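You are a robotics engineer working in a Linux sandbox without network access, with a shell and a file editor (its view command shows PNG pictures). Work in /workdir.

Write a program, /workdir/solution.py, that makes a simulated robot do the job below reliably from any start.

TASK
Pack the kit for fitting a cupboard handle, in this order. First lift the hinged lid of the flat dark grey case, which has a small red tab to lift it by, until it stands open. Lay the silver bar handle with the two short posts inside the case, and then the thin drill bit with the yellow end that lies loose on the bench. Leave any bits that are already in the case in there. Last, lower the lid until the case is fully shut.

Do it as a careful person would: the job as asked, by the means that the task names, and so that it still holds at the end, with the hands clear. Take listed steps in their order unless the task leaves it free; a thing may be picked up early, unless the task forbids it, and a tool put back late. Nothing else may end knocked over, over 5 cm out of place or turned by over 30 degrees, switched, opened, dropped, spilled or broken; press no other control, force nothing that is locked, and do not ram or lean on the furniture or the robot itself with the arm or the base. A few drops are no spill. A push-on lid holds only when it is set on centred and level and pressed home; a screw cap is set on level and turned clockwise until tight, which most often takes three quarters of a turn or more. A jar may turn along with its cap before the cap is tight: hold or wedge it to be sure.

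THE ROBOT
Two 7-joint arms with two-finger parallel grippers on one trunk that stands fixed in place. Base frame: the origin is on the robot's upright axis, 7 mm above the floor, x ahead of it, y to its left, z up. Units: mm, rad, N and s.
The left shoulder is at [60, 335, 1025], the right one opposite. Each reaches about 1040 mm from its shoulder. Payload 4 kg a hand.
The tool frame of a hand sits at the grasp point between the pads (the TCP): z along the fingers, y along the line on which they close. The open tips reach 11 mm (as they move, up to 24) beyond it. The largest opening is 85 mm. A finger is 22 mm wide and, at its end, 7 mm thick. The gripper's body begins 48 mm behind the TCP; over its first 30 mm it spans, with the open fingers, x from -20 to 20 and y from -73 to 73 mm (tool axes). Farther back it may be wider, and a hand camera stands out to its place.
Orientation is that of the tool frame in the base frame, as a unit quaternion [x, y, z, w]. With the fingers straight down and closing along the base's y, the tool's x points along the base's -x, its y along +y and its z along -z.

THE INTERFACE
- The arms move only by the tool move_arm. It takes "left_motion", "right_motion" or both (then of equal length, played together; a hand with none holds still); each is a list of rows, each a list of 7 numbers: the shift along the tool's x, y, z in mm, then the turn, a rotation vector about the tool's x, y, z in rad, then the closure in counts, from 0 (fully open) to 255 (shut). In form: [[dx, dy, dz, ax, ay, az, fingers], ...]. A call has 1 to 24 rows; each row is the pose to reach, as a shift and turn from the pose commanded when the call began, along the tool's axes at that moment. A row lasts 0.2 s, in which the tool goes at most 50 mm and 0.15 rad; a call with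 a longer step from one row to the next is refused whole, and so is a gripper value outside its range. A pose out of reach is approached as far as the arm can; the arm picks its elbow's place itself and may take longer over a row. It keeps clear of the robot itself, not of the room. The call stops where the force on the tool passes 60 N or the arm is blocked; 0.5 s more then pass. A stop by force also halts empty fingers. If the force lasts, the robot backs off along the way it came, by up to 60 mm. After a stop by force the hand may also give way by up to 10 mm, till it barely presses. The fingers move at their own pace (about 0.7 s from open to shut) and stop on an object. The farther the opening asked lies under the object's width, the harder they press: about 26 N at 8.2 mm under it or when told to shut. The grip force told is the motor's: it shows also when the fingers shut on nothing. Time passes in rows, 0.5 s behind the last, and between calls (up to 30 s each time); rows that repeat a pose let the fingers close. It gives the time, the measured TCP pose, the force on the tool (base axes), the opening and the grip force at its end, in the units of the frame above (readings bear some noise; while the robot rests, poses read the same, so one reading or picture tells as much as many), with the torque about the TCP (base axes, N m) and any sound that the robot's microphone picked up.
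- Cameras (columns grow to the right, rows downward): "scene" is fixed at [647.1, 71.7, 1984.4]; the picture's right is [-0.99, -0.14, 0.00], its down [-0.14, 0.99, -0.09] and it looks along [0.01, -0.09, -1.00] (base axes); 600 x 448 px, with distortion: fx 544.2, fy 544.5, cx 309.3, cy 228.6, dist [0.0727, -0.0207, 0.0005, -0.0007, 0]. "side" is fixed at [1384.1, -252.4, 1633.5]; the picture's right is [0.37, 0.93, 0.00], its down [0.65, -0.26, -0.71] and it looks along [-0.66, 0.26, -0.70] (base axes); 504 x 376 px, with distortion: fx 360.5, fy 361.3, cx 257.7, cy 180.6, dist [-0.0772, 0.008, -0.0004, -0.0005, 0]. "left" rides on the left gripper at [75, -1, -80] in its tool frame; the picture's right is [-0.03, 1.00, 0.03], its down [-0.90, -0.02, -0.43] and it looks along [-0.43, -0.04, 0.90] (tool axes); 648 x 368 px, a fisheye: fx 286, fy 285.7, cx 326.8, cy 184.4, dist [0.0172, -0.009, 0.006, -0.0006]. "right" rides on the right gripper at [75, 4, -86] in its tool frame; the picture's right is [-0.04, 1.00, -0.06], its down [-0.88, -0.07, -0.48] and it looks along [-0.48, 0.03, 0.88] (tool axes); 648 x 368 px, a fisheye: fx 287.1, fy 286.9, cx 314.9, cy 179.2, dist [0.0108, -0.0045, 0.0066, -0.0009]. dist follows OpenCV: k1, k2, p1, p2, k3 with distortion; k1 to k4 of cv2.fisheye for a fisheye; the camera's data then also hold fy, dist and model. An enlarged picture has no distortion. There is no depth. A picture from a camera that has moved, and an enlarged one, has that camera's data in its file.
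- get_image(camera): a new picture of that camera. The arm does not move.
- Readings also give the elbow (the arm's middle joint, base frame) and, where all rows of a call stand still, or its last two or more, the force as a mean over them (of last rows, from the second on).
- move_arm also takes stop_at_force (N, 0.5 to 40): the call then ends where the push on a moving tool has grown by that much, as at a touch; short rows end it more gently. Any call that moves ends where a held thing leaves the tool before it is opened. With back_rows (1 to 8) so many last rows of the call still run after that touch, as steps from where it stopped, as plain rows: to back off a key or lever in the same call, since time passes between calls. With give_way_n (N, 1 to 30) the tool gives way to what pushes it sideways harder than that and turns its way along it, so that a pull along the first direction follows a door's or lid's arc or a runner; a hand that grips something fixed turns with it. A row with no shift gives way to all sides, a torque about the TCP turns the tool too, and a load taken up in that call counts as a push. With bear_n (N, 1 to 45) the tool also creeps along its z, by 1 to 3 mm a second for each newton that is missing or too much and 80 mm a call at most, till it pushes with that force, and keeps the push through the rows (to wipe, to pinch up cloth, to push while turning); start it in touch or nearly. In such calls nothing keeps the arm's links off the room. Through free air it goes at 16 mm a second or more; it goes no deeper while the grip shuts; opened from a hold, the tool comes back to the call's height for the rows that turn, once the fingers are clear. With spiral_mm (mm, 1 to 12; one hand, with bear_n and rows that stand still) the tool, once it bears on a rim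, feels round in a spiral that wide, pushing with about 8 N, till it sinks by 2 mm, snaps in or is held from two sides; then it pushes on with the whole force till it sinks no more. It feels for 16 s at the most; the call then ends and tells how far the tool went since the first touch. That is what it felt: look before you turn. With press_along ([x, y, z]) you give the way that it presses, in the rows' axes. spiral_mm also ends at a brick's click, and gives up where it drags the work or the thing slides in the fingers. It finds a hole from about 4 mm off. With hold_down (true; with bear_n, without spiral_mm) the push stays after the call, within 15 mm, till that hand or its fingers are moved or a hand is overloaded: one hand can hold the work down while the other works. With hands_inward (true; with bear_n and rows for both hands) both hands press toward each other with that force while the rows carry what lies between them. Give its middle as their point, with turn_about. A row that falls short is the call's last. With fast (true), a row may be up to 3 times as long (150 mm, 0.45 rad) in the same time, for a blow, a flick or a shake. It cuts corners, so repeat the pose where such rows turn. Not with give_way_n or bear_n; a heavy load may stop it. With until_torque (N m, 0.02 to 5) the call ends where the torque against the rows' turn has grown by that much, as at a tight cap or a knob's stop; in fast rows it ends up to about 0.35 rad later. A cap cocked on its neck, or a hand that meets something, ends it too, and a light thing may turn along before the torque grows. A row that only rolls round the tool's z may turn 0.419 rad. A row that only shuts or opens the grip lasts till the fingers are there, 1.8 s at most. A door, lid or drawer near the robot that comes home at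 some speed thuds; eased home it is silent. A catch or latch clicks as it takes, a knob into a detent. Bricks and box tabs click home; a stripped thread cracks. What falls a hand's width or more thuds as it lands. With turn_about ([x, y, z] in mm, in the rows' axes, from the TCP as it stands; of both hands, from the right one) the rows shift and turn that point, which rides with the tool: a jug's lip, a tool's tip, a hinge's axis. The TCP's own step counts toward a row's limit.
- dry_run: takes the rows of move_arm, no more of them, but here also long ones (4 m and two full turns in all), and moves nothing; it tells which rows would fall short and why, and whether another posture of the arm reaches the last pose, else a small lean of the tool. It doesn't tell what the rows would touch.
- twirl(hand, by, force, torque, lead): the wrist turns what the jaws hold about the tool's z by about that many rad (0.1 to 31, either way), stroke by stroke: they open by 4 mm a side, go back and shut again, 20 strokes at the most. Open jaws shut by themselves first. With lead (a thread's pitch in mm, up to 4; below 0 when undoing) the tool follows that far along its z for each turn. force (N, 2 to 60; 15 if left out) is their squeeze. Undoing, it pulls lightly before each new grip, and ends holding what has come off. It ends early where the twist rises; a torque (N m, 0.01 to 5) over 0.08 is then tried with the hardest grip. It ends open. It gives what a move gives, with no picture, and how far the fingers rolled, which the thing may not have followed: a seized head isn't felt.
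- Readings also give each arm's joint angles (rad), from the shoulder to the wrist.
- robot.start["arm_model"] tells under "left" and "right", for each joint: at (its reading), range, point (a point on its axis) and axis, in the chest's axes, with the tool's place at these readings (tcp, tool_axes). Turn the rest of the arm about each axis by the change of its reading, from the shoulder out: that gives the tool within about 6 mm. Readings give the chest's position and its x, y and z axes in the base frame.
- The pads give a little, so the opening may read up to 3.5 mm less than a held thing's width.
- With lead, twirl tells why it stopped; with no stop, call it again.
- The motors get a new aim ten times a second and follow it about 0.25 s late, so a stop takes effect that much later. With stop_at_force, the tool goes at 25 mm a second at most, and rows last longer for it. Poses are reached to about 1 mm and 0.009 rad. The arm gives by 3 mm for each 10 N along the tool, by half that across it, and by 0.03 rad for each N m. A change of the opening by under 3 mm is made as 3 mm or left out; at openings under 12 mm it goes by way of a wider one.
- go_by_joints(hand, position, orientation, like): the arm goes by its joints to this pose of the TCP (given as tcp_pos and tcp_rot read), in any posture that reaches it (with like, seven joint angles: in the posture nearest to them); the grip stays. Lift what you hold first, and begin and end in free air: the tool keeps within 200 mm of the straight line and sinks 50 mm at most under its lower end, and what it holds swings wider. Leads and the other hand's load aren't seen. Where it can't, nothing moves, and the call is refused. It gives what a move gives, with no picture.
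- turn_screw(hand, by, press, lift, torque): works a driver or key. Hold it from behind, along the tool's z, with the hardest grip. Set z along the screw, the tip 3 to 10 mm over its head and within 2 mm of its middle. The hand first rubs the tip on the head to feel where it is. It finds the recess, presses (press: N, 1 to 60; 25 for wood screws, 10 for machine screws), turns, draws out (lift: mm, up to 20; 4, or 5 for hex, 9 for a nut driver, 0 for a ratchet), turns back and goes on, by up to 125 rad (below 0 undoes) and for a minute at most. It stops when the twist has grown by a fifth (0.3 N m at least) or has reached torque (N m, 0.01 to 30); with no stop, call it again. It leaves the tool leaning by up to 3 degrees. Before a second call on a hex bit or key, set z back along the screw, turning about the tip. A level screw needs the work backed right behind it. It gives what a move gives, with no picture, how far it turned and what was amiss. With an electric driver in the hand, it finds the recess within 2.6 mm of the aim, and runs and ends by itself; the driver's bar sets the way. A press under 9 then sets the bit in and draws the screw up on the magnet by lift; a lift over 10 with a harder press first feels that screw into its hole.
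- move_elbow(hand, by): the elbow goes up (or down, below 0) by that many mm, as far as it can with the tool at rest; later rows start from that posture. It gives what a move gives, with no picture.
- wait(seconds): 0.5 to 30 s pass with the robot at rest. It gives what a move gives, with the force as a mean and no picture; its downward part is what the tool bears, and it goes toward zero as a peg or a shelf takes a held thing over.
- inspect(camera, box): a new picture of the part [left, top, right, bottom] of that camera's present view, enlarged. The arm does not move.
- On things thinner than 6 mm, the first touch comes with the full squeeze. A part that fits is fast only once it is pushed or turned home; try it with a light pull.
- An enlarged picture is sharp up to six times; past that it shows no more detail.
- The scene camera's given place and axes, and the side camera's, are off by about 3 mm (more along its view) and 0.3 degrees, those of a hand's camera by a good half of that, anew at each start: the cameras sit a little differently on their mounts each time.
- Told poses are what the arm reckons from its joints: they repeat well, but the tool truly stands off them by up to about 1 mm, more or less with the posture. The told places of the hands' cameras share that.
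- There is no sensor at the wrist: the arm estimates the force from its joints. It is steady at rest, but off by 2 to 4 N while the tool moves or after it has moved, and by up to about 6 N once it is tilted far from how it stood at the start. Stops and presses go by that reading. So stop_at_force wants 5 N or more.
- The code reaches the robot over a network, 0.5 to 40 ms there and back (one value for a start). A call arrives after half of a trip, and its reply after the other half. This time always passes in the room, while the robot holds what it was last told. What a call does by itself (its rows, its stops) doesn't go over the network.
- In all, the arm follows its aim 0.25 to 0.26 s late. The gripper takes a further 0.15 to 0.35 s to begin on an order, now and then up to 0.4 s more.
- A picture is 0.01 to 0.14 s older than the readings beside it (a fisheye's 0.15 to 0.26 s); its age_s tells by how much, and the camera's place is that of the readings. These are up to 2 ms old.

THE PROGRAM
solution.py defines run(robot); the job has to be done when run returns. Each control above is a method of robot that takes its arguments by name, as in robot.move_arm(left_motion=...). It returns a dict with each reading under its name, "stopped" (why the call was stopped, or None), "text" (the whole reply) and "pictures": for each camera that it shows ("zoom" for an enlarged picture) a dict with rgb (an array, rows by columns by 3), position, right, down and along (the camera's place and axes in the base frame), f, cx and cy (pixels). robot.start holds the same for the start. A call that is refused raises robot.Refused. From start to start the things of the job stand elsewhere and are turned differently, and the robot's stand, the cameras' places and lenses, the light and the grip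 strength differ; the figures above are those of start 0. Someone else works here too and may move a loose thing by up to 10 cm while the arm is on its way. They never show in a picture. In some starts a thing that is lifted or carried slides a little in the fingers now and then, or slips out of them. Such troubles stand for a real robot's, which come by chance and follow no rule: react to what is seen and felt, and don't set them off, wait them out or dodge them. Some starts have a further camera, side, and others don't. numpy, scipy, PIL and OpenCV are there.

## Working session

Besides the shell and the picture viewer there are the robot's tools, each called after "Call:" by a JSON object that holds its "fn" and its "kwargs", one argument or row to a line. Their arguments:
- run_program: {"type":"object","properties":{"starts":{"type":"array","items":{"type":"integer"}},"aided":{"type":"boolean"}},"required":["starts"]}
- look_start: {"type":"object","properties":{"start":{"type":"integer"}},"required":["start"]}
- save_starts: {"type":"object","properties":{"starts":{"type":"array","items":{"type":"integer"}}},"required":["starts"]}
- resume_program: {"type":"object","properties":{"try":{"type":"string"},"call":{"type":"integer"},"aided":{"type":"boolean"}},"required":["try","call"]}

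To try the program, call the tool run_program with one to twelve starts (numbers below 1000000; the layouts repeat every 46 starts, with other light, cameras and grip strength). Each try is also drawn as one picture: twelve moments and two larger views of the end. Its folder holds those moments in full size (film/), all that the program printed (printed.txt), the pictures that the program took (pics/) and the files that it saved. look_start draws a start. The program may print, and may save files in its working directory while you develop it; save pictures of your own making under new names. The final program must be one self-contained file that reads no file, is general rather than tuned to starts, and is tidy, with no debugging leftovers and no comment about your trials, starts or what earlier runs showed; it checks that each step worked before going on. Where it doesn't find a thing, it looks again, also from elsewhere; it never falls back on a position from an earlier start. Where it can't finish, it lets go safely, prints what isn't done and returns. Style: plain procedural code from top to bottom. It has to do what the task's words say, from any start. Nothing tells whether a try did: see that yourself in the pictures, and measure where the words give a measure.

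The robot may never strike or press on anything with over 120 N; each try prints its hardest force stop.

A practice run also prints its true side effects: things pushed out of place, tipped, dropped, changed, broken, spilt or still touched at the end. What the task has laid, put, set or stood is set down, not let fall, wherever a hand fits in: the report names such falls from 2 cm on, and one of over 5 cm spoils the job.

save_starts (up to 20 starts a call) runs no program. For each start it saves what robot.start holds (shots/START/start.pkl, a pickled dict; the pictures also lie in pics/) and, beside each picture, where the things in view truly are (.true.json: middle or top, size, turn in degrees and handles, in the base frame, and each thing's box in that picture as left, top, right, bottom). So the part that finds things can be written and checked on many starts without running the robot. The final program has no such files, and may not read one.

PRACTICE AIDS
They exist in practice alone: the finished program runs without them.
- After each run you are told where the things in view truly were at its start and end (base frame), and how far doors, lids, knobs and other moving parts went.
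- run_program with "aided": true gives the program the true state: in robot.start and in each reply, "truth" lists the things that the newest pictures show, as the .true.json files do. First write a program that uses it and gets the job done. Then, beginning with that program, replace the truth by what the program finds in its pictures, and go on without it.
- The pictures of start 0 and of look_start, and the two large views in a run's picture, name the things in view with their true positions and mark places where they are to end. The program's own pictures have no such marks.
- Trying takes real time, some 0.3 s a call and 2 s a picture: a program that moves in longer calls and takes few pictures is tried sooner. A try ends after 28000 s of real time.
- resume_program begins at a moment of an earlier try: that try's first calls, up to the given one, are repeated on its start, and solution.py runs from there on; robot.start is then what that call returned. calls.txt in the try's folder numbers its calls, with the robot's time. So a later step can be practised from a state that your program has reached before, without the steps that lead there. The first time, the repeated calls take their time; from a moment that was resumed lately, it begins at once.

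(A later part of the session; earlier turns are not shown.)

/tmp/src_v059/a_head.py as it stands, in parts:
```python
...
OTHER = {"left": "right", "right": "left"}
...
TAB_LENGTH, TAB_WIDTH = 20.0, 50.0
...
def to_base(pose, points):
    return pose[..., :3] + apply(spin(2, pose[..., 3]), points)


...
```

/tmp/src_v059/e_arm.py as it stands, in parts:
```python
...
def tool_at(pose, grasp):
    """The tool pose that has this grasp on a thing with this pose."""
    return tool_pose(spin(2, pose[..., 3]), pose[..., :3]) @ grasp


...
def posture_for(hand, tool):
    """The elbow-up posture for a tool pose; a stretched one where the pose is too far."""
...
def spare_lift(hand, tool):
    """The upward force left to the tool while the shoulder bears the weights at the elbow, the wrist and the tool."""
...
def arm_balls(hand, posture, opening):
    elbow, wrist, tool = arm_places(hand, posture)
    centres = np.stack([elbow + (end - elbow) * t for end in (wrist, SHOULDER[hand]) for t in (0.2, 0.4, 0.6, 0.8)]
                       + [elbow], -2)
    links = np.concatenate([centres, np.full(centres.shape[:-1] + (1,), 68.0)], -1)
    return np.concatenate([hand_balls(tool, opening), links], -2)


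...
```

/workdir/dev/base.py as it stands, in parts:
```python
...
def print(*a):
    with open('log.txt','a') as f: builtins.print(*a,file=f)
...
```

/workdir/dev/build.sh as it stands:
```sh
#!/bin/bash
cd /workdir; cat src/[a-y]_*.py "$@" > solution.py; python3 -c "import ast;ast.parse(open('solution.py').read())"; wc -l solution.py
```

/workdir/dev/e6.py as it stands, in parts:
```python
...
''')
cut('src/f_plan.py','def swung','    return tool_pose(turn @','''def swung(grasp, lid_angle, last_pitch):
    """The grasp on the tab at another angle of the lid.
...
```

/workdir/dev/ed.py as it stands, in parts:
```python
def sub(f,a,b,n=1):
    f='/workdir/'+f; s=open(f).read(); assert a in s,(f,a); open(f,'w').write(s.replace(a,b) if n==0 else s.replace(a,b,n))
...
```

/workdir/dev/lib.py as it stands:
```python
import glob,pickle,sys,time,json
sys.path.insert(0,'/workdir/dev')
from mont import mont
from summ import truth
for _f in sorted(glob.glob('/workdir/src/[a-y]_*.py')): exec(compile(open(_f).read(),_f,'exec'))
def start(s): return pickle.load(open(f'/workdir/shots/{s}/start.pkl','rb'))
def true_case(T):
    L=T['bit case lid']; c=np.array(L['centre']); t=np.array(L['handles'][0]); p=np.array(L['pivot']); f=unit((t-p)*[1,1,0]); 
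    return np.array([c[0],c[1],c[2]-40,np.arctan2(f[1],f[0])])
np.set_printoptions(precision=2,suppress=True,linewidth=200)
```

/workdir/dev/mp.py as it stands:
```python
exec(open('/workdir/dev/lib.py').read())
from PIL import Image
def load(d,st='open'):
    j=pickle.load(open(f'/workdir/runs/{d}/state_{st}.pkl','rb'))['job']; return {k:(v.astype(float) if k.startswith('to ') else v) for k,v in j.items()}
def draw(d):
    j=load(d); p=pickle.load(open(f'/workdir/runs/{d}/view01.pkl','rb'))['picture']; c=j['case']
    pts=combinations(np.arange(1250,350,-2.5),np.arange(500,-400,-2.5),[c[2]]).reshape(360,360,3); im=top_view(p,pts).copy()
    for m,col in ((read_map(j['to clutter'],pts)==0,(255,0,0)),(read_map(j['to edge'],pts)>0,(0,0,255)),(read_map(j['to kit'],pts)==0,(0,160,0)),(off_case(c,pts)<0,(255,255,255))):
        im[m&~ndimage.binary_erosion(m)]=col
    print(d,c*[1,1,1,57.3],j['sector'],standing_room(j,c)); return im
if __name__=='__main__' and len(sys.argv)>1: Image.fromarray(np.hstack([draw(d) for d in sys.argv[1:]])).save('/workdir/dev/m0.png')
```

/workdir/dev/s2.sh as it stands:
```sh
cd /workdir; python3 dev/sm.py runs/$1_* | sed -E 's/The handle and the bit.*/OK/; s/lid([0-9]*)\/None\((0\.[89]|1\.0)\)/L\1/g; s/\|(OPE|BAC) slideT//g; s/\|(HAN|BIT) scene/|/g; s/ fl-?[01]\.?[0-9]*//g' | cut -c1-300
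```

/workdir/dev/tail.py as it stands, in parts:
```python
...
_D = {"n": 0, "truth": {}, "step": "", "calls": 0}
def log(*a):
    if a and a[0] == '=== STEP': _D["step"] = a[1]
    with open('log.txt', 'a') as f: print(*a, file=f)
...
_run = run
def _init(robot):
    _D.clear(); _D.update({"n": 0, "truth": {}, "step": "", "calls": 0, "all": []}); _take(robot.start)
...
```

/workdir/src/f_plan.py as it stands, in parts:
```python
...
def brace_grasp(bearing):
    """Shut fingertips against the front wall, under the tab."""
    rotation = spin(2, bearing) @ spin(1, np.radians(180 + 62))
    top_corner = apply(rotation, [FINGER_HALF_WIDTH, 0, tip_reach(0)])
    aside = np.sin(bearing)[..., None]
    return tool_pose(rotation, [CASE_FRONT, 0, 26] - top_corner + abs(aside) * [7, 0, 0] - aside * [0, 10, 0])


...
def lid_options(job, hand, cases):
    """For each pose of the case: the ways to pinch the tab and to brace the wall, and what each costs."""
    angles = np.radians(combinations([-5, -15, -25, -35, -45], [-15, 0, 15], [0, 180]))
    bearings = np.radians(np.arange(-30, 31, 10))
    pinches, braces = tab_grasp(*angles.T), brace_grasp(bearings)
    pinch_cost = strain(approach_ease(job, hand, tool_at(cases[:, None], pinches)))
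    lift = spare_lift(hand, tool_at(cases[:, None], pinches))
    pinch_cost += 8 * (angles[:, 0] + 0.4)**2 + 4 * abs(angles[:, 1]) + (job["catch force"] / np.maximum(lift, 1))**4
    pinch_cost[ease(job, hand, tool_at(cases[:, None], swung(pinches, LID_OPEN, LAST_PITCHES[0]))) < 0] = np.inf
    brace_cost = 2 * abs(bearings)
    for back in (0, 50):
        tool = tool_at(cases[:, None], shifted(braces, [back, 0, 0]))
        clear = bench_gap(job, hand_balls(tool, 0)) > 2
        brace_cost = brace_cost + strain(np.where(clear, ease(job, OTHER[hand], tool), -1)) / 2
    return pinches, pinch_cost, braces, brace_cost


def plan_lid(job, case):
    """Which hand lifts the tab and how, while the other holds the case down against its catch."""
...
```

```bash
cd /workdir; sed -i "s/return {k:(v.astype(float) if k.startswith('to ') else v) for k,v in j.items()}/return {'failed grips':[],**{k:(v.astype(float) if k.startswith('to ') else v) for k,v in j.items()}}/" dev/mp.py; cat > dev/br.py <<'E'
import sys; A=sys.argv[1:]; sys.argv=sys.argv[:1]
exec(open('/workdir/dev/mp.py').read())
import re
def describe(job,case):
    p=plan_lid(job,case)
    if not p: return 'none'
    h=p['hand']; P,B=p['pinch'],p['brace']
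    a=arm_balls(h,posture_for(h,tool_at(case,P)),TAB_WIDTH); b=arm_balls(OTHER[h],posture_for(OTHER[h],tool_at(case,B)),0)
    g=np.linalg.norm(a[:,None,:3]-b[None,:,:3],axis=-1)-a[:,None,3]-b[None,:,3]
    return '%s pitch %d skew %d flip %d bearing %d gap %.0f %s spare %.0f'%(h[0],round(np.degrees(np.arctan2(-P[0,2],-P[2,2]))),round(np.degrees(np.arcsin(P[1,2]))),P[1,1]<0,round(np.degrees(np.arctan2(-B[1,2],-B[0,2]))),g.min(),tuple(int(i) for i in np.unravel_index(g.argmin(),g.shape)),spare_lift(h,tool_at(case,P)))
for d in [d for a in A for d in sorted(glob.glob('/workdir/runs/'+a))]:
    L=open(d+'/log.txt').read().split('\n'); job=load(d.split('/')[-1]); job.setdefault('catch force',22)
    for i,l in enumerate(L):
        if l.startswith('release_catch'):
            h=l.split("'")[1][0]; F=[]; j=i-1
            while 'stop_at_force' not in L[j]:
                if L[j].split()[2]==h and ' F ' in L[j]: F.append(float(re.search(r'F \[([^]]*)\]',L[j]).group(1).split()[2]))
                j-=1
            c=np.array([float(x) for x in re.search(r'case \[([^]]*)\]',l).group(1).split()])/[1,1,1,57.3]; job['case']=c
            print(d[-13:],'True' in l,len(F),round(F[-1]-min(F)),describe(job,c))
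E
python3 dev/br.py '060_*' 044_start29 052_start86;  python3 dev/br.py '05[4-7]_*' | sort -k4 -n | cut -c10- | tail -28; grep "other arm" runs/044_start29/log.txt runs/052_start86/log.txt | cut -c1-250
```

```text
060_start1060 True 10 6 l pitch -25 skew 0 flip 0 bearing 10 gap 19 (6, 7) spare 24
060_start1066 False 37 23 l pitch -25 skew 0 flip 0 bearing -30 gap 13 (9, 9) spare 27
060_start1066 False 38 24 l pitch -25 skew 0 flip 0 bearing -30 gap 13 (9, 9) spare 27
060_start1066 True 10 7 l pitch -35 skew 0 flip 0 bearing 0 gap 25 (13, 13) spare 30
1051 True 10 4 l pitch -25 skew 0 flip 0 bearing 0 gap 18 (6, 7) spare 30
1057 True 10 4 l pitch -35 skew 0 flip 0 bearing 0 gap 25 (13, 13) spare 21
1020 True 11 5 none
1048 True 11 5 l pitch -35 skew 0 flip 0 bearing 0 gap 25 (9, 9) spare 22
1023 True 10 5 l pitch -35 skew 0 flip 0 bearing 0 gap 25 (9, 9) spare 23
1042 True 9 5 r pitch -25 skew 0 flip 0 bearing -10 gap 19 (6, 7) spare 22
1044 True 10 5 l pitch -35 skew 0 flip 0 bearing 0 gap 25 (13, 13) spare 25
1040 True 10 5 l pitch -35 skew 0 flip 0 bearing 0 gap 25 (13, 13) spare 23
1054 True 10 5 l pitch -35 skew 0 flip 0 bearing 0 gap 25 (13, 13) spare 20
1026 True 10 6 l pitch -25 skew 0 flip 0 bearing 0 gap 18 (6, 7) spare 31
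1033 True 10 6 l pitch -35 skew 0 flip 0 bearing 0 gap 25 (9, 9) spare 21
1035 True 10 6 l pitch -25 skew 0 flip 0 bearing 0 gap 18 (6, 7) spare 31
1040 True 10 6 l pitch -35 skew 0 flip 0 bearing 0 gap 25 (9, 9) spare 23
1041 True 9 6 l pitch -25 skew 0 flip 0 bearing 0 gap 18 (6, 7) spare 28
1045 True 11 6 l pitch -35 skew 0 flip 0 bearing 0 gap 25 (13, 13) spare 25
1036 True 10 6 r pitch -25 skew 0 flip 0 bearing 0 gap 18 (6, 7) spare 48
1047 True 10 6 l pitch -25 skew 0 flip 0 bearing 0 gap 18 (6, 7) spare 26
1053 True 10 6 l pitch -35 skew 0 flip 0 bearing 0 gap 25 (13, 13) spare 23
1013 True 9 7 l pitch -35 skew 0 flip 0 bearing 0 gap 25 (13, 13) spare 23
1025 True 9 7 l pitch -35 skew 0 flip 0 bearing 0 gap 25 (9, 9) spare 27
1036 True 10 7 r pitch -25 skew 0 flip 0 bearing 0 gap 18 (6, 7) spare 48
1034 True 10 8 l pitch -35 skew 0 flip 0 bearing 0 gap 25 (9, 9) spare 27
1037 True 10 8 l pitch -25 skew 0 flip 0 bearing 0 gap 18 (6, 7) spare 27
1027 True 10 9 l pitch -35 skew 0 flip 0 bearing 0 gap 25 (9, 9) spare 17
1016 True 9 11 l pitch -35 skew 0 flip 0 bearing 0 gap 25 (13, 13) spare 27
1022 True 10 12 l pitch -25 skew 0 flip 0 bearing 0 gap 18 (6, 7) spare 26
1038 True 11 14 l pitch -35 skew 0 flip 0 bearing 0 gap 25 (9, 9) spare 26
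1018 True 35 15 l pitch -35 skew 0 flip 0 bearing 30 gap 14 (13, 13) spare 16
runs/044_start29/log.txt:  97 move r n2 t342 [428.5 554.3 973. ] F [ 1.  -1.1  1.3] w 84.8 0.1 q [ 1.1  1.3  0.7  0.5 -1.   0.6  1.9]  ['right hand out of reach, approached as far as the arm can: row 1 (row 1: the arm would meet the other arm; short 
runs/052_start86/log.txt:  13 move l n1 t107 [454.8 566.  913.9] F [-0.6  1.7 -0.9] w 49.9 32.6 q [ 0.8  0.6  0.   1.6 -0.4  1.1 -1. ]  ['stops so far: 1', 'stopped in row 1 (right hand): the arm was blocked (hand on the other arm); the commanded pos
runs/052_start86/log.txt:  13 move r n1 t107 [449.9 546.3 882. ] F [2.5 0.1 0. ] w 0.0 19.6 q [ 1.   1.3 -0.   0.6  1.2  0.5 -1.4]  ['stops so far: 1', 'stopped in row 1 (right hand): the arm was blocked (hand on the other arm); the commanded pose isTraceback (most recent call last):
  File "/workdir/dev/br.py", line 12, in <module>
    L=open(d+'/log.txt').read().split('\n'); job=load(d.split('/')[-1]); job.setdefault('catch force',22)
                                                 ~~~~^^^^^^^^^^^^^^^^^^
  File "<string>", line 4, in load
FileNotFoundError: [Errno 2] No such file or directory: '/workdir/runs/044_start29/state_open.pkl'
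```

```bash
cd /workdir; python3 - <<'E'
from PIL import Image
import glob
fs=['runs/060_start1066/film/04_96s.png','runs/060_start1066/film/05_119s.png']+glob.glob('runs/059_start1066/film/06*')
ims=[Image.open(f).convert('RGB') for f in fs]; print([i.size for i in ims])
W,H=ims[0].size
box=(int(W*0.38),int(H*0.5),int(W*0.66),int(H*0.8))
o=Image.new('RGB',(1500,400))
for i,m in enumerate(ims): o.paste(m.crop(box).resize((500,400),Image.LANCZOS),(500*i,0))
o.save('dev/m0.png')
E
```

```text
[(640, 400), (640, 400), (640, 400)]
```

View /workdir/dev/m0.png

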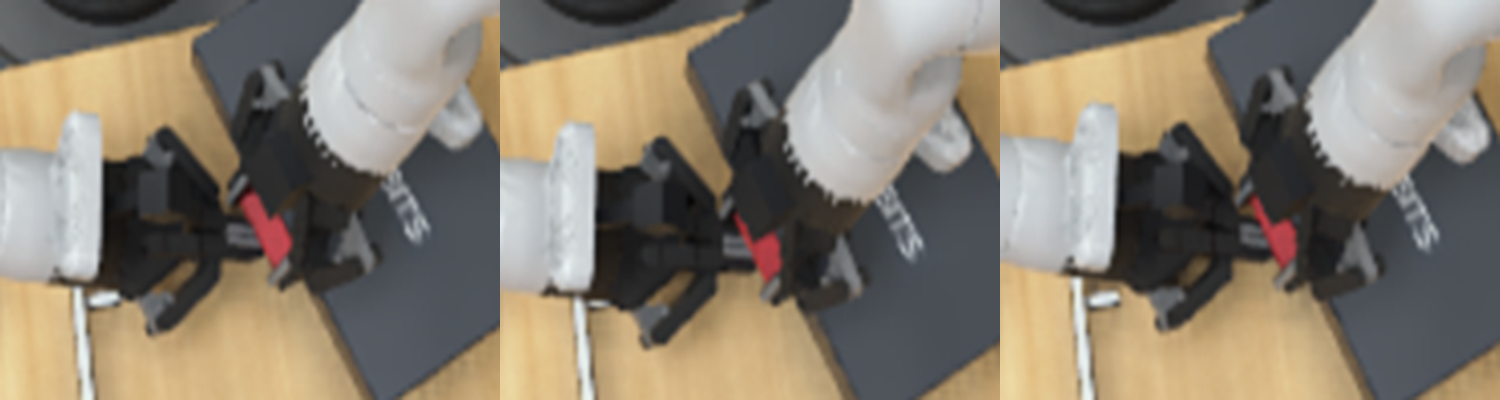

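```bash
cd /workdir; python3 dev/br.py '05[4-7]_*' | grep -v "bearing 0" | cut -c10-; cd dev; python3 - <<'E'
from ed import *
sub('src/f_plan.py','np.radians(np.arange(-30, 31, 10))','np.radians(np.arange(-20, 21, 10))')
sub('src/f_plan.py','- aside * [0, 10, 0])','- aside * [0, 20, 0])')
sub('src/f_plan.py','brace_cost = 2 * abs(bearings)','brace_cost = 2 * abs(bearings) + 5 * bearings**2')
sub('src/f_plan.py','"""Shut fingertips against the front wall, under the tab."""','"""Shut fingertips against the front wall, under the tab and between the fingers that pinch it."""')
E
cat lib.py | head; (python3 sy.py 0 2 23 0 > /tmp/a.txt & python3 sy.py 1 2 23 0 > /tmp/b.txt; wait); sort -n /tmp/a.txt /tmp/b.txt | paste - - | cut -c1-150
```

```text
1018 True 35 15 l pitch -35 skew 0 flip 0 bearing 30 gap 14 (13, 13) spare 16
1020 True 11 5 none
1052 True 8 2 none
1024 True 10 3 none
1029 True 10 1 l pitch -25 skew 0 flip 0 bearing 10 gap 19 (6, 7) spare 21
1042 True 9 5 r pitch -25 skew 0 flip 0 bearing -10 gap 19 (6, 7) spare 22
import glob,pickle,sys,time,json
sys.path.insert(0,'/workdir/dev')
from mont import mont
from summ import truth
for _f in sorted(glob.glob('/workdir/src/[a-y]_*.py')): exec(compile(open(_f).read(),_f,'exec'))
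def start(s): return pickle.load(open(f'/workdir/shots/{s}/start.pkl','rb'))
def true_case(T):
    L=T['bit case lid']; c=np.array(L['centre']); t=np.array(L['handles'][0]); p=np.array(L['pivot']); f=unit((t-p)*[1,1,0]); 
    return np.array([c[0],c[1],c[2]-40,np.arctan2(f[1],f[0])])
np.set_printoptions(precision=2,suppress=True,linewidth=200)
0 w16.5 r40/40 d h5.0 b3.3 10s	1 w4.9 r45/45 h4.4 b3.0 6s
2 w6.9 r25/25 h6.3 b1.3 3s	3 w13.3 r30/35 d h4.0 b1.9 9s
4 w4.9 r37/40 h4.2 b1.6 5s	5 w5.7 r40/40 h4.3 b2.1 3s
6 w8.2 r25/30 h4.9 b1.8 2s	7 w6.0 r35/43 h4.6 b1.6 3s
8 w4.9 r34/51 h3.6 b1.8 4s	9 w12.2 r35/35 d h4.2 b1.9 10s
10 w5.4 r45/45 h4.6 b2.0 4s	11 w14.2 r30/30 d h5.0 b1.9 8s
12 w13.8 r35/35 d h4.4 b1.8 10s	13 w5.6 r30/30 h4.6 b2.3 4s
14 D1.5 w11.9 r40/40 d h4.7 b1.9 16s	15 w7.1 r25/25 d h4.2 b3.0 7s
16 w5.6 r45/45 h5.3 b2.3 5s	17 w4.3 r40/40 h4.2 b2.1 4s
18 w4.3 r44/44 h4.5 b2.3 4s	19 w4.8 r25/25 h4.4 b2.2 7s
20 w4.6 r25/33 h4.2 b1.6 4s	21 w6.1 r25/25 h4.6 b2.1 2s
22 w4.8 r29/29 h4.1 b2.5 5s	23 w4.7 r35/35 h4.6 b2.3 4s
24 w8.5 r32/32 h6.7 b4.0 7s	25 w12.8 r29/49 d h4.0 b1.8 8s
26 w13.3 r25/25 d h4.0 b2.0 11s	27 D1.5 w4.5 r28/29 h3.8 b1.7 16s
28 w15.2 r25/25 d h5.5 b1.6 8s	29 w4.6 r65/65 h4.8 b1.7 7s
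30 w8.1 r28/28 h14.2 b1.7 7s	31 w6.7 r45/45 h4.5 b1.9 5s
32 w5.4 r35/35 h4.2 b1.7 5s	33 w5.2 r25/25 h4.4 b2.0 4s
34 w8.3 r25/25 h5.8 b1.6 2s	35 w5.4 r30/83 h4.0 b2.3 7s
36 w5.7 r25/25 h3.8 b1.8 4s	37 w6.9 r20/25 h4.2 b2.5 3s
38 w8.1 r30/30 h5.0 b1.8 1s	39 w4.3 r55/60 h4.7 b2.1 7s
40 w6.6 r25/38 h3.9 b2.6 1s	41 w5.2 r30/30 h4.0 b2.1 3s
42 D1.5 w6.3 r45/45 h4.1 b2.5 13s	43 D3.8 w17.9 r19/45 d h4.5 b1.5 11s
44 w5.0 r25/25 h5.8 b2.1 4s	45 w6.4 r30/40 h6.3 b1.6 2s
```

```bash
cd /workdir; cat > dev/x8.py <<'E'
# forced oblique brace, and the handle first laid against the bit
_lo, _pt, _carry = lid_options, plan_transfer, carry
REL = [(-25, 0, 90), (-25, 8, -90), (30, 16, 0), (43, 20, 180), (60, 0, 90), (0, 25, 60), (0, -16, 180), (5, 0, 100)]
def lid_options(job, hand, cases):
    p, pc, b, bc = _lo(job, hand, cases)
    return p, pc, b, bc + np.array([0, 5, 5, 5, 0]) - 1
def plan_transfer(job, name, aside=None):
    if name == 'handle' and not _D.get('put'):
        _D['put'] = 1; bit = job['kit']['bit']
        k = MODE[min(MODE, key=lambda c: np.linalg.norm(job['home'][:2] - c))]
        for j in range(8):
            x, y, d = REL[(k + j) % 8]
            plan = _pt(job, name, np.r_[to_base(bit, [x, y, 0]), bit[3] + np.radians(d)])
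            if plan:
                log('NOTE put', REL[(k + j) % 8]); _D['fail'] = 1; _D['plan'] = plan
                return plan
    return _D['plan'] if _D.get('fail') else _pt(job, name, aside)
def carry(job, name, plan):
    r = _carry(job, name, plan)
    return r and not _D.pop('fail', 0) if r else _D.pop('fail', 0) and False
MODE = {(770, 92): 1, (657, 215): 2, (696, 96): 3, (674, 109): 4, (747, 218): 5, (808, 60): 6, (588, 167): 7, (718, 255): 0}
def run(robot):
    _init(robot); _D['stop'] = 'shut'
    try: _run(robot)
    except StopIteration: print('stopped')
E
dev/build.sh dev/tail.py dev/x8.py
```

```text
1801 solution.py
```

Call:
{"fn": "run_program", "kwargs": {
  "starts": [1060,1066,1059,1061,1062,1063,1067,1068],
  "aided": true
}}

```text
start 1060: the program ran to its end; ended at 265 s after 126 calls; force stops 0; side effects: bit case was pushed out of place; picture: runs/061_start1060/film.png
truly, at the start (base frame, mm): bit case lid middle [770.0, 91.0, 886.0], turned to -0.0 degrees (shut 0.0, open 100.0); bar handle middle [867.0, -223.0, 852.0], turned -168.0 degrees; bit case top [770.0, 92.0, 850.0], turned 21.0 degrees; drill bit middle [596.0, -131.0, 854.0], turned -156.0 degrees
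truly, at the end (base frame, mm): bit case lid middle [577.0, 226.0, 973.0], turned to 99.4 degrees (shut 0.0, open 100.0); bar handle middle [539.0, 113.0, 861.0], turned -17.0 degrees; bit case top [554.0, 138.0, 850.0], turned -15.0 degrees; drill bit middle [606.0, 130.0, 858.0], turned 165.0 degrees; drill bit middle [560.0, 118.0, 857.0], turned -15.0 degrees; bit case middle [554.0, 138.0, 864.0], turned -15.0 degrees; drill bit middle [549.0, 156.0, 858.0], turned -15.0 degrees; drill bit middle [577.0, 185.0, 858.0], turned -15.0 degrees; try square middle [937.0, 328.0, 852.0], turned -19.0 degrees
truly, parts that move: bit case lid turns from 0 (shut) to 100 (open) degrees: -0 at the start, -0 to 99.4 on the way, 99.4 at the end
stopped

start 1066: the program ran to its end; ended at 337 s after 147 calls; force stops 0; side effects: bit case was pushed out of place; picture: runs/061_start1066/film.png
truly, at the start (base frame, mm): bit case lid middle [658.0, 216.0, 885.0], turned to -0.0 degrees (shut 0.0, open 100.0); bar handle middle [666.0, 13.0, 852.0], turned 4.0 degrees; bit case top [657.0, 215.0, 849.0], turned 133.0 degrees; drill bit middle [559.0, -80.0, 853.0], turned 177.0 degrees
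truly, at the end (base frame, mm): bit case lid middle [556.0, 312.0, 972.0], turned to 99.1 degrees (shut 0.0, open 100.0); bar handle middle [529.0, 186.0, 856.0], turned -10.0 degrees; bit case top [540.0, 223.0, 849.0], turned -10.0 degrees; drill bit middle [593.0, 218.0, 857.0], turned 170.0 degrees; drill bit middle [548.0, 205.0, 856.0], turned -8.0 degrees; bit case middle [540.0, 223.0, 863.0], turned -10.0 degrees; drill bit middle [533.0, 241.0, 857.0], turned -10.0 degrees; drill bit middle [559.0, 272.0, 857.0], turned -10.0 degrees; try square middle [887.0, 524.0, 851.0], turned 13.0 degrees
truly, parts that move: bit case lid turns from 0 (shut) to 100 (open) degrees: -0 at the start, -0 to 100 on the way, 99.1 at the end
stopped

start 1059: the program ran to its end; ended at 248 s after 115 calls; force stops 0; side effects: bit case was pushed out of place; picture: runs/061_start1059/film.png
truly, at the start (base frame, mm): bit case lid middle [698.0, 96.0, 885.0], turned to -0.0 degrees (shut 0.0, open 100.0); bar handle middle [558.0, -177.0, 851.0], turned -12.0 degrees; bit case top [696.0, 96.0, 849.0], turned 89.0 degrees; drill bit middle [512.0, -236.0, 853.0], turned -179.0 degrees
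truly, at the end (base frame, mm): bit case lid middle [513.0, 191.0, 972.0], turned to 98.7 degrees (shut 0.0, open 100.0); bar handle middle [589.0, 89.0, 855.0], turned 41.0 degrees; bit case top [572.0, 124.0, 849.0], turned 41.0 degrees; drill bit middle [614.0, 153.0, 871.0], turned -157.0 degrees; drill bit middle [554.0, 130.0, 856.0], turned 41.0 degrees; drill bit middle [591.0, 119.0, 856.0], turned 43.0 degrees; bit case middle [572.0, 124.0, 863.0], turned 41.0 degrees; drill bit middle [546.0, 170.0, 857.0], turned 42.0 degrees
truly, parts that move: bit case lid turns from 0 (shut) to 100 (open) degrees: -0 at the start, -0 to 100 on the way, 98.7 at the end
stopped

start 1061: the program ran to its end; ended at 258 s after 118 calls; force stops 0; side effects: bit case was pushed out of place; picture: runs/061_start1061/film.png
truly, at the start (base frame, mm): bit case lid middle [673.0, 110.0, 895.0], turned to -0.0 degrees (shut 0.0, open 100.0); bar handle middle [803.0, -175.0, 861.0], turned -81.0 degrees; bit case top [674.0, 109.0, 859.0], turned -129.0 degrees; drill bit middle [576.0, -168.0, 863.0], turned -165.0 degrees
truly, at the end (base frame, mm): bit case lid middle [591.0, 171.0, 981.0], turned to 99.1 degrees (shut 0.0, open 100.0); bar handle middle [532.0, 55.0, 869.0], turned -21.0 degrees; bit case top [558.0, 87.0, 859.0], turned -22.0 degrees; drill bit middle [601.0, 65.0, 867.0], turned 144.0 degrees; drill bit middle [561.0, 67.0, 866.0], turned -22.0 degrees; bit case middle [558.0, 87.0, 873.0], turned -22.0 degrees; drill bit middle [555.0, 107.0, 866.0], turned -22.0 degrees; drill bit middle [587.0, 133.0, 867.0], turned -22.0 degrees
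truly, parts that move: bit case lid turns from 0 (shut) to 100 (open) degrees: -0 at the start, -0 to 100 on the way, 99.1 at the end
stopped

start 1062: the program ran to its end; ended at 257 s after 113 calls; force stops 0; side effects: bit case was pushed out of place; picture: runs/061_start1062/film.png
truly, at the start (base frame, mm): bit case lid middle [747.0, 216.0, 882.0], turned to -0.0 degrees (shut 0.0, open 100.0); bar handle middle [744.0, -12.0, 848.0], turned 174.0 degrees; bit case top [747.0, 218.0, 846.0], turned 3.0 degrees; drill bit middle [569.0, -30.0, 850.0], turned 78.0 degrees
truly, at the end (base frame, mm): bit case lid middle [520.0, 285.0, 968.0], turned to 98.9 degrees (shut 0.0, open 100.0); bar handle middle [496.0, 160.0, 852.0], turned -10.0 degrees; bit case top [506.0, 196.0, 846.0], turned -9.0 degrees; drill bit middle [561.0, 192.0, 854.0], turned 171.0 degrees; drill bit middle [499.0, 215.0, 853.0], turned -9.0 degrees; drill bit middle [514.0, 178.0, 853.0], turned -7.0 degrees; bit case middle [506.0, 196.0, 860.0], turned -9.0 degrees; drill bit middle [524.0, 247.0, 853.0], turned -9.0 degrees; try square middle [873.0, 482.0, 848.0], turned 31.0 degrees
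truly, parts that move: bit case lid turns from 0 (shut) to 100 (open) degrees: -0 at the start, -0 to 98.9 on the way, 98.9 at the end
stopped

start 1063: the program ran to its end; ended at 272 s after 120 calls; force stops 0; side effects: bit case was pushed out of place; picture: runs/061_start1063/film.png
truly, at the start (base frame, mm): bit case lid middle [806.0, 60.0, 881.0], turned to -0.0 degrees (shut 0.0, open 100.0); bar handle middle [767.0, -213.0, 848.0], turned -137.0 degrees; bit case top [808.0, 60.0, 846.0], turned -89.0 degrees; drill bit middle [562.0, -188.0, 850.0], turned -121.0 degrees
truly, at the end (base frame, mm): bit case lid middle [590.0, 223.0, 968.0], turned to 100.0 degrees (shut 0.0, open 100.0); bar handle middle [546.0, 101.0, 856.0], turned -15.0 degrees; bit case top [565.0, 135.0, 846.0], turned -16.0 degrees; drill bit middle [615.0, 127.0, 854.0], turned 164.0 degrees; drill bit middle [572.0, 116.0, 852.0], turned -16.0 degrees; bit case middle [565.0, 135.0, 860.0], turned -16.0 degrees; drill bit middle [561.0, 154.0, 853.0], turned -16.0 degrees; drill bit middle [589.0, 182.0, 853.0], turned -16.0 degrees; try square middle [893.0, 445.0, 847.0], turned 41.0 degrees
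truly, parts that move: bit case lid turns from 0 (shut) to 100 (open) degrees: -0 at the start, -0 to 100 on the way, 100 at the end
stopped

start 1067: the program ran to its end; ended at 266 s after 128 calls; force stops 0; side effects: bit case was pushed out of place; picture: runs/061_start1067/film.png
truly, at the start (base frame, mm): bit case lid middle [589.0, 168.0, 897.0], turned to -0.0 degrees (shut 0.0, open 100.0); bar handle middle [847.0, -148.0, 863.0], turned -99.0 degrees; bit case top [588.0, 167.0, 861.0], turned 114.0 degrees; drill bit middle [555.0, -81.0, 865.0], turned -16.0 degrees; bit case middle [588.0, 167.0, 875.0], turned 114.0 degrees
truly, at the end (base frame, mm): bit case lid middle [474.0, 213.0, 983.0], turned to 99.3 degrees (shut 0.0, open 100.0); bar handle middle [467.0, -132.0, 871.0], turned -102.0 degrees; bit case top [535.0, 146.0, 861.0], turned 42.0 degrees; drill bit middle [556.0, -81.0, 865.0], turned -15.0 degrees; try square middle [804.0, 445.0, 863.0], turned -27.0 degrees; drill bit middle [507.0, 192.0, 869.0], turned 42.0 degrees; bit case middle [535.0, 146.0, 875.0], turned 42.0 degrees; drill bit middle [555.0, 140.0, 868.0], turned 42.0 degrees; drill bit middle [516.0, 152.0, 868.0], turned 42.0 degrees
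truly, parts that move: bit case lid turns from 0 (shut) to 100 (open) degrees: -0 at the start, -0 to 100 on the way, 99.3 at the end
stopped

start 1068: the program ran to its end; ended at 270 s after 121 calls; force stops 0; side effects: bit case was pushed out of place; picture: runs/061_start1068/film.png
truly, at the start (base frame, mm): bit case lid middle [716.0, 255.0, 887.0], turned to -0.0 degrees (shut 0.0, open 100.0); bar handle middle [697.0, -77.0, 853.0], turned -141.0 degrees; bit case top [718.0, 255.0, 851.0], turned -106.0 degrees; drill bit middle [561.0, -93.0, 855.0], turned -143.0 degrees
truly, at the end (base frame, mm): bit case lid middle [546.0, 325.0, 973.0], turned to 99.2 degrees (shut 0.0, open 100.0); bar handle middle [513.0, 200.0, 857.0], turned -11.0 degrees; bit case top [529.0, 236.0, 851.0], turned -11.0 degrees; drill bit middle [577.0, 221.0, 859.0], turned 155.0 degrees; drill bit middle [537.0, 217.0, 858.0], turned -10.0 degrees; drill bit middle [523.0, 255.0, 858.0], turned -11.0 degrees; bit case middle [529.0, 236.0, 865.0], turned -11.0 degrees; drill bit middle [549.0, 286.0, 859.0], turned -10.0 degrees
truly, parts that move: bit case lid turns from 0 (shut) to 100 (open) degrees: -0 at the start, -0 to 100 on the way, 99.2 at the end
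stopped
```

```bash
cd /workdir; dev/s2.sh 061; for d in runs/061_*; do echo $d; grep -E "NOTE|grip point|^laid" $d/log.txt | sed -E 's/np.float64//g; s/(\.[0-9])[0-9]+/\1/g' | tr '\n' ';' | cut -c1-420; echo; done; awk '/STEP handle/,0' runs/061_start1067/log.txt | grep -v "^  [0-9]* go_b" | sed -E 's/ q \[[^]]*\]//; s/  +/ /g; s/np.float64//g' | cut -c1-190 | sed -n 14,90p
```

```text
1059:  relT5 lid98/98.7(0.9) lid97/98.7(0.9) | put (43, 20, 180) s0.98 laid7 !carry scene fallen0.87/0.83 sh0 scene s0.88 s0.96 laid1 sh1972 | s0.87 laid12 sh948 |SHU stopped
1060:  relT4 lid99/99.4(0.9) lid100/99.4(0.9) | put (-25, 8, -90) s0.98 SLIP@72 laid48 !carry scene fallen0.86/0.84 sh0 scene s0.87 s1.01 SLIP@91 laid49 !carry scene fallen0.67/0.63 sh2480 scene s0.14 scene s0.08 scene s- scene s-0.08 scene s0.06 s0.28 s0.16 s0.24 s0.18 s0.01 | s0.96 laid0 sh1300 |S
1061:  relT10 lid99/99.0(1.0) lid97/99.0(1.0) | put (60, 0, 90) s0.93 laid6 scene fallen0.86/0.81 sh0 scene s0.83 s0.68 laid5 sh3344 | s0.99 laid1 sh856 |SHU stopped
1062: |FEE  relT7 lid98/98.9(0.9) lid98/98.9(0.9) | put (0, 25, 60) s0.96 laid6 !carry scene fallen0.90/0.86 sh0 scene s1.05 s0.83 laid1 sh2328 | s1.02 laid2 sh1336 |SHU stopped
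1063:  relT4 lid100/99.9(0.9) lid99/99.9(0.8) | put (0, -16, 180) s0.84 laid6 scene fallen0.23/0.65 drawF sh0 scene s0.92 s0.91 laid14 sh3112 | s0.86 laid0 sh1004 |SHU stopped
1066:  relT9 lid100/99.1(0.9) lid99/99.1(1.0) | put (30, 16, 0) s0.93 laid-3 !carry scene fallen0.85/0.83 sh0 scene s0.99 s0.95 SLIP@89 laid41 !carry scene fallen0.81/0.80 sh0 scene s0.99 s0.94 SLIP@106 laid40 !carry scene fallen0.79/0.79 sh0 scene s0.98 s0.95 laid0 sh2272 | s0.97 laid2 sh1232 |SHU 
1067:  relT8 lid99/99.3(1.0) lid99/99.3(1.0) | put (5, 0, 100) s0.93 laid14 scene fallen0.87/0.81 drawT scene fallen0.29/0.85 drawF sh116 scene s0.6 scene s0.2 scene s0.17 scene s0.12 scene s0.09 s0.57 s0.33 s0.22 s0.2 s-0.04 s0.18 s0.6 s0.17 s0.21 s0.14 s0.14 |SHU stopped
1068:  relT5 lid100/99.2(0.9) lid100/99.2(0.9) | put (-25, 0, 90) s0.97 laid6 scene fallen0.47/0.81 drawF sh0 scene s0.89 s0.88 laid2 sh2660 | s1.02 laid1 sh1020 |SHU stopped
runs/061_start1059
NOTE put (43, 20, 180);laid 6.8 [0.1 0.2 1.1];grip point [0. 0. 0.] ((0.0), (30.5)) False;laid 1.2 [0.9 1.1 3.3];laid 12.0 [0.4 0.1 1.6];

runs/061_start1060
NOTE put (-25, 8, -90);laid 47.7 [ 0.4 -0.7  1.3];grip point [0. 0. 0.] ((0.0), (197.6)) False;laid 48.6 [-0.3 -0.3 -0.2];grip point [0. 0. 0.] ((0.0), (207.9)) True;laid 0.2 [-0.4  1.   0.9];

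runs/061_start1061
NOTE put (60, 0, 90);laid 5.8 [-1.   2.8  1.3];grip point [30.  0.  0.] ((29.9), (16.4)) False;laid 5.4 [ 0.1  1.2 -1.7];laid 0.7 [-0.5  0.1  2.2];

runs/061_start1062
NOTE put (0, 25, 60);laid 6.2 [-0.2 -2.6  1.8];grip point [0. 0. 0.] ((0.0), (42.5)) False;laid 0.9 [ 0.  -1.5  0.3];laid 1.7 [-0.3 -1.5  0.4];

runs/061_start1063
NOTE put (0, -16, 180);laid 5.8 [-2.   0.9 -0.9];grip point [45.  0.  0.] ((45.0), (17.3)) False;laid 14.3 [-0.2  1.4 -2.4];laid 0.4 [-1.1 -0.3 -3.5];

runs/061_start1066
NOTE put (30, 16, 0);laid -3.0 [-0.4 -1.1  2.4];grip point [0. 0. 0.] ((0.0), (54.2)) False;laid 41.4 [ 0.3 -1.2  0.4];grip point [0. 0. 0.] ((0.0), (57.4)) False;laid 39.7 [ 1.   0.6 -1.7];grip point [0. 0. 0.] ((0.0), (62.6)) False;laid 0.4 [ 0.5 -0.8  0.1];laid 2.4 [-0.3 -1.   0.7];

runs/061_start1067
NOTE put (5, 0, 100);laid 13.8 [ 1.1 -2.6 -0.1];grip point [-45.   0.   0.] ((-45.0), (26.8)) True;grip point [0. 0. 0.] ((0.0), (54.3)) False;

runs/061_start1068
NOTE put (-25, 0, 90);laid 6.0 [-0.5 -0.2  2.5];grip point [30.  0.  0.] ((29.9), (14.5)) False;laid 2.0 [-0.7 -0.1  1.7];laid 0.8 [-0.4 -0.6  0.4];

 77 move r n22 t168 [510.6 -78.2 902. ] F [ 1.1 -2.6 -0.1] w 11.9 24.9 {'stop_at_force': 7} ["stopped in row 14 (right hand): the force on the tool changed by as much as was asked; the comma
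laid 13.874768449823819 [ 1.1 -2.6 -0.1]
 78 move r n1 t169 [511. -77.9 902. ] F [ 0.8 -2.1 0.3] w 20.1 0.0 
 79 move r n6 t171 [ 498.2 -121.9 955.2] F [ 2.9 -3. 0.3] w 20.1 0.0 
 80 move r n1 t173 [ 498.2 -121.7 955.2] F [ 2.9 -2.9 0.3] w 85.1 0.0 
carry ['handle'] -> True case [535.2 145.8 856.9 -48. ] real 321
 PIC 14 scene T case [535. 146. 857. -48.] lid 99.3 H [514.1 -71.6 873. -96. ] [873.0, 885.0] B [513.7 -69.1 857. -16. ]
see fallen 0.87 0.81 [509.3 -72. 856.9 83.7] [ 4.8 -2.5 0. 0. ]
grip point [-45. 0. 0.] ((-45.0), (26.817343136576813)) True
plan_draw ['handle'] {'cost': 17.05, 'hand': 'left', 'tools': [-0.0, 0.0, -1.0], 'goal': array([ 457.5, -131. , 856.9, 83.7])} 2.1s
 85 move l n1 t189 [ 510.9 -117.3 962.7] F [-2.1 -0.6 0. ] w 0.0 20.2 
 86 move l n2 t190 [ 511.1 -116.2 937.6] F [-1.4 -1.9 -1. ] w 0.0 20.0 
 87 move l n20 t194 [ 511.8 -117.4 903. ] F [-2. -1.4 3.2] w 0.0 20.1 {'stop_at_force': 7} ["stopped in row 15 (left hand): the force on the tool changed by as much as was asked; the command
 88 move l n12 t196 [ 455.4 -176.2 897.4] F [-2.6 -1.4 11. ] w 0.0 20.7 {'bear_n': 12} 
 89 move l n7 t198 [ 454.7 -173.6 969.7] F [-3.1 -0.6 -0.7] w 0.0 20.2 
 90 move l n1 t200 [ 454.7 -173.6 969.3] F [-3.5 -0.5 -0.7] w 85.1 0.0 
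draw_along [] -> True case [535.2 145.8 856.9 -48. ] real 363
 PIC 15 scene T case [535. 146. 857. -48.] lid 99.3 H [ 457.4 -130.6 857. -105. ] [857.0, 889.0] B [514.5 -69.9 857. -15. ]
see fallen 0.29 0.85 [ 456.5 -130.6 856.9 74.6] [ 4.8 -2.5 0. 0. ]
grip point [0. 0. 0.] ((0.0), (54.39528347341283)) False
 95 move r n1 t210 [ 448.9 -194.6 987. ] F [ 1.2 -0.4 0.7] w 0.0 19.8 
 96 move r n4 t211 [ 449.3 -195.8 928.2] F [ 1.5 0. -0.3] w 0.0 20.4 
 97 move r n9 t214 [ 448.9 -195.5 903.4] F [ 0.2 1.3 -0.9] w 0.0 20.4 {'stop_at_force': 7} 
 98 move r n7 t216 [ 448.6 -195.2 983.5] F [ 2.2 0.3 -2.4] w 0.0 20.2 
 99 move r n1 t217 [ 448.7 -194.7 983.7] F [ 1.8 -0.4 -0.9] w 85.1 0.0 
draw_along [] -> False case [535.2 145.8 856.9 -48. ] real 388
 PIC 16 right T case [535. 146. 857. -48.] lid 99.3 H [ 454.3 -129.3 857. -102. ] [857.0, 885.0] B [514.5 -69.9 857. -15. ]
match [0.9 0. ]
look_into_case [] -> True case [534.9 148.7 856.9 -48. ] real 396
shows 116.0
 PIC 17 scene T case [535. 146. 857. -48.] lid 99.3 H [ 454.3 -129.3 857. -102. ] [857.0, 885.0] B [514.5 -69.9 857. -15. ]
 PIC 18 scene T case [535. 146. 857. -48.] lid 99.3 H [ 454.3 -129.3 857. -102. ] [857.0, 885.0] B [514.5 -69.9 857. -15. ]
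see handle [(0.6, array([ 453.8, -128.7, 856.9, 257.9])), (0.25, array([ 422.6, -140.1, 856.9, 124.3]))]
 PIC 19 scene T case [535. 146. 857. -48.] lid 99.3 H [ 454.3 -129.3 857. -102. ] [857.0, 885.0] B [514.5 -69.9 857. -15. ]
see handle [(0.2, array([743.8, 475.4, 856.9, 61.2])), (0.04, array([718.6, 488.8, 856.9, 241.9]))]
 PIC 20 scene T case [535. 146. 857. -48.] lid 99.3 H [ 454.3 -129.3 857. -102. ] [857.0, 885.0] B [514.5 -69.9 857. -15. ]
see handle [(0.17, array([533.1, -75.7, 856.9, 164.8]))]
 PIC 21 scene T case [535. 146. 857. -48.] lid 99.3 H [ 454.3 -129.3 857. -102. ] [857.0, 885.0] B [514.5 -69.9 857. -15. ]
see handle [(0.12, array([392. , 294.1, 856.9, 2.4])), (0.1, array([421. , 285.6, 856.9, 221.7]))]
 PIC 22 scene T case [535. 146. 857. -48.] lid 99.3 H [ 454.3 -129.3 857. -102. ] [857.0, 885.0] B [514.5 -69.9 857. -15. ]
see handle [(0.09, array([417.5, 282.8, 856.9, 221.9])), (0.09, array([447.4, 311. , 856.9, 211.6]))]
 PIC 23 side T case [535. 146. 857. -48.] lid 99.3 H [ 454.3 -129.3 857. -102. ] [857.0, 885.0] B [514.5 -69.9 857. -15. ]
 PIC 24 side T case [535. 146. 857. -48.] lid 99.3 H [ 454.3 -129.3 857. -102. ] [857.0, 885.0] B [514.5 -69.9 857. -15. ]
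see handle [(0.57, array([ 454.9, -126.8, 856.9, 260.5])), (0.2, array([ 414.7, -132.6, 856.9, 288.5]))]
 PIC 25 side T case [535. 146. 857. -48.] lid 99.3 H [ 454.3 -129.3 857. -102. ] [857.0, 885.0] B [514.5 -69.9 857. -15. ]
see handle [(0.33, array([739.2, 479.3, 856.9, 64.7]))]
 PIC 26 side T case [535. 146. 857. -48.] lid 99.3 H [ 454.3 -129.3 857. -102. ] [857.0, 885.0] B [514.5 -69.9 857. -15. ]
see handle [(0.22, array([417.7, 76.1, 856.9, 138.4])), (-0.04, array([414.3, 40.3, 856.9, 166.6]))]
 PIC 27 side T case [535. 146. 857. -48.] lid 99.3 H [ 454.3 -129.3 857. -102. ] [857.0, 885.0] B [514.5 -69.9 857. -15. ]
see handle [(0.2, array([535.4, -76.2, 856.9, 347.2]))]
 PIC 28 side T case [535. 146. 857. -48.] lid 99.3 H [ 454.3 -129.3 857. -102. ] [857.0, 885.0] B [514.5 -69.9 857. -15. ]
see handle [(-0.04, array([414.1, 40.2, 856.9, 166.7])), (-0.07, array([406.9, -24.7, 856.9, 225.5]))]
 PIC 29 right T case [535. 146. 857. -48.] lid 99.3 H [ 454.3 -129.3 857. -102. ] [857.0, 885.0] B [514.5 -69.9 857. -15. ]
see handle [(0.18, array([543.3, -74.2, 856.9, 165.1]))]
 PIC 30 right T case [535. 146. 857. -48.] lid 99.3 H [ 454.3 -129.3 857. -102. ] [857.0, 885.0] B [514.5 -69.9 857. -15. ]
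see handle [(0.6, array([ 457.4, -129. , 856.9, 259.4])), (0.28, array([ 451.2, -169.7, 856.9, 266. ]))]
 PIC 31 left T case [535. 146. 857. -48.] lid 99.3 H [ 454.3 -129.3 857. -102. ] [857.0, 885.0] B [514.5 -69.9 857. -15. ]
see handle [(0.17, array([405. , 194.3, 856.9, 84.8])), (0.12, array([374.2, 268.5, 856.9, 156.9]))]
 PIC 32 left T case [535. 146. 857. -48.] lid 99.3 H [ 454.3 -129.3 857. -102. ] [857.0, 885.0] B [514.5 -69.9 857. -15. ]
see handle [(0.21, array([575. , 298. , 856.9, 203.2]))]
 PIC 33 left T case [535. 146. 857. -48.] lid 99.3 H [ 454.3 -129.3 857. -102. ] [857.0, 885.0] B [514.5 -69.9 857. -15. ]
see handle [(0.14, array([531.8, -76.8, 856.9, 347.7])), (0.07, array([568.4, -83. , 856.9, 158.9]))]
 PIC 34 left T case [535. 146. 857. -48.] lid 99.3 H [ 454.3 -129.3 857. -102. ] [857.0, 885.0] B [514.5 -69.9 857. -15. ]
see handle [(0.14, array([744.1, 478.2, 856.9, 61.5])), (-0.06, array([809.1, 471.4, 856.9, 152.1]))]
=== STEP shut
```

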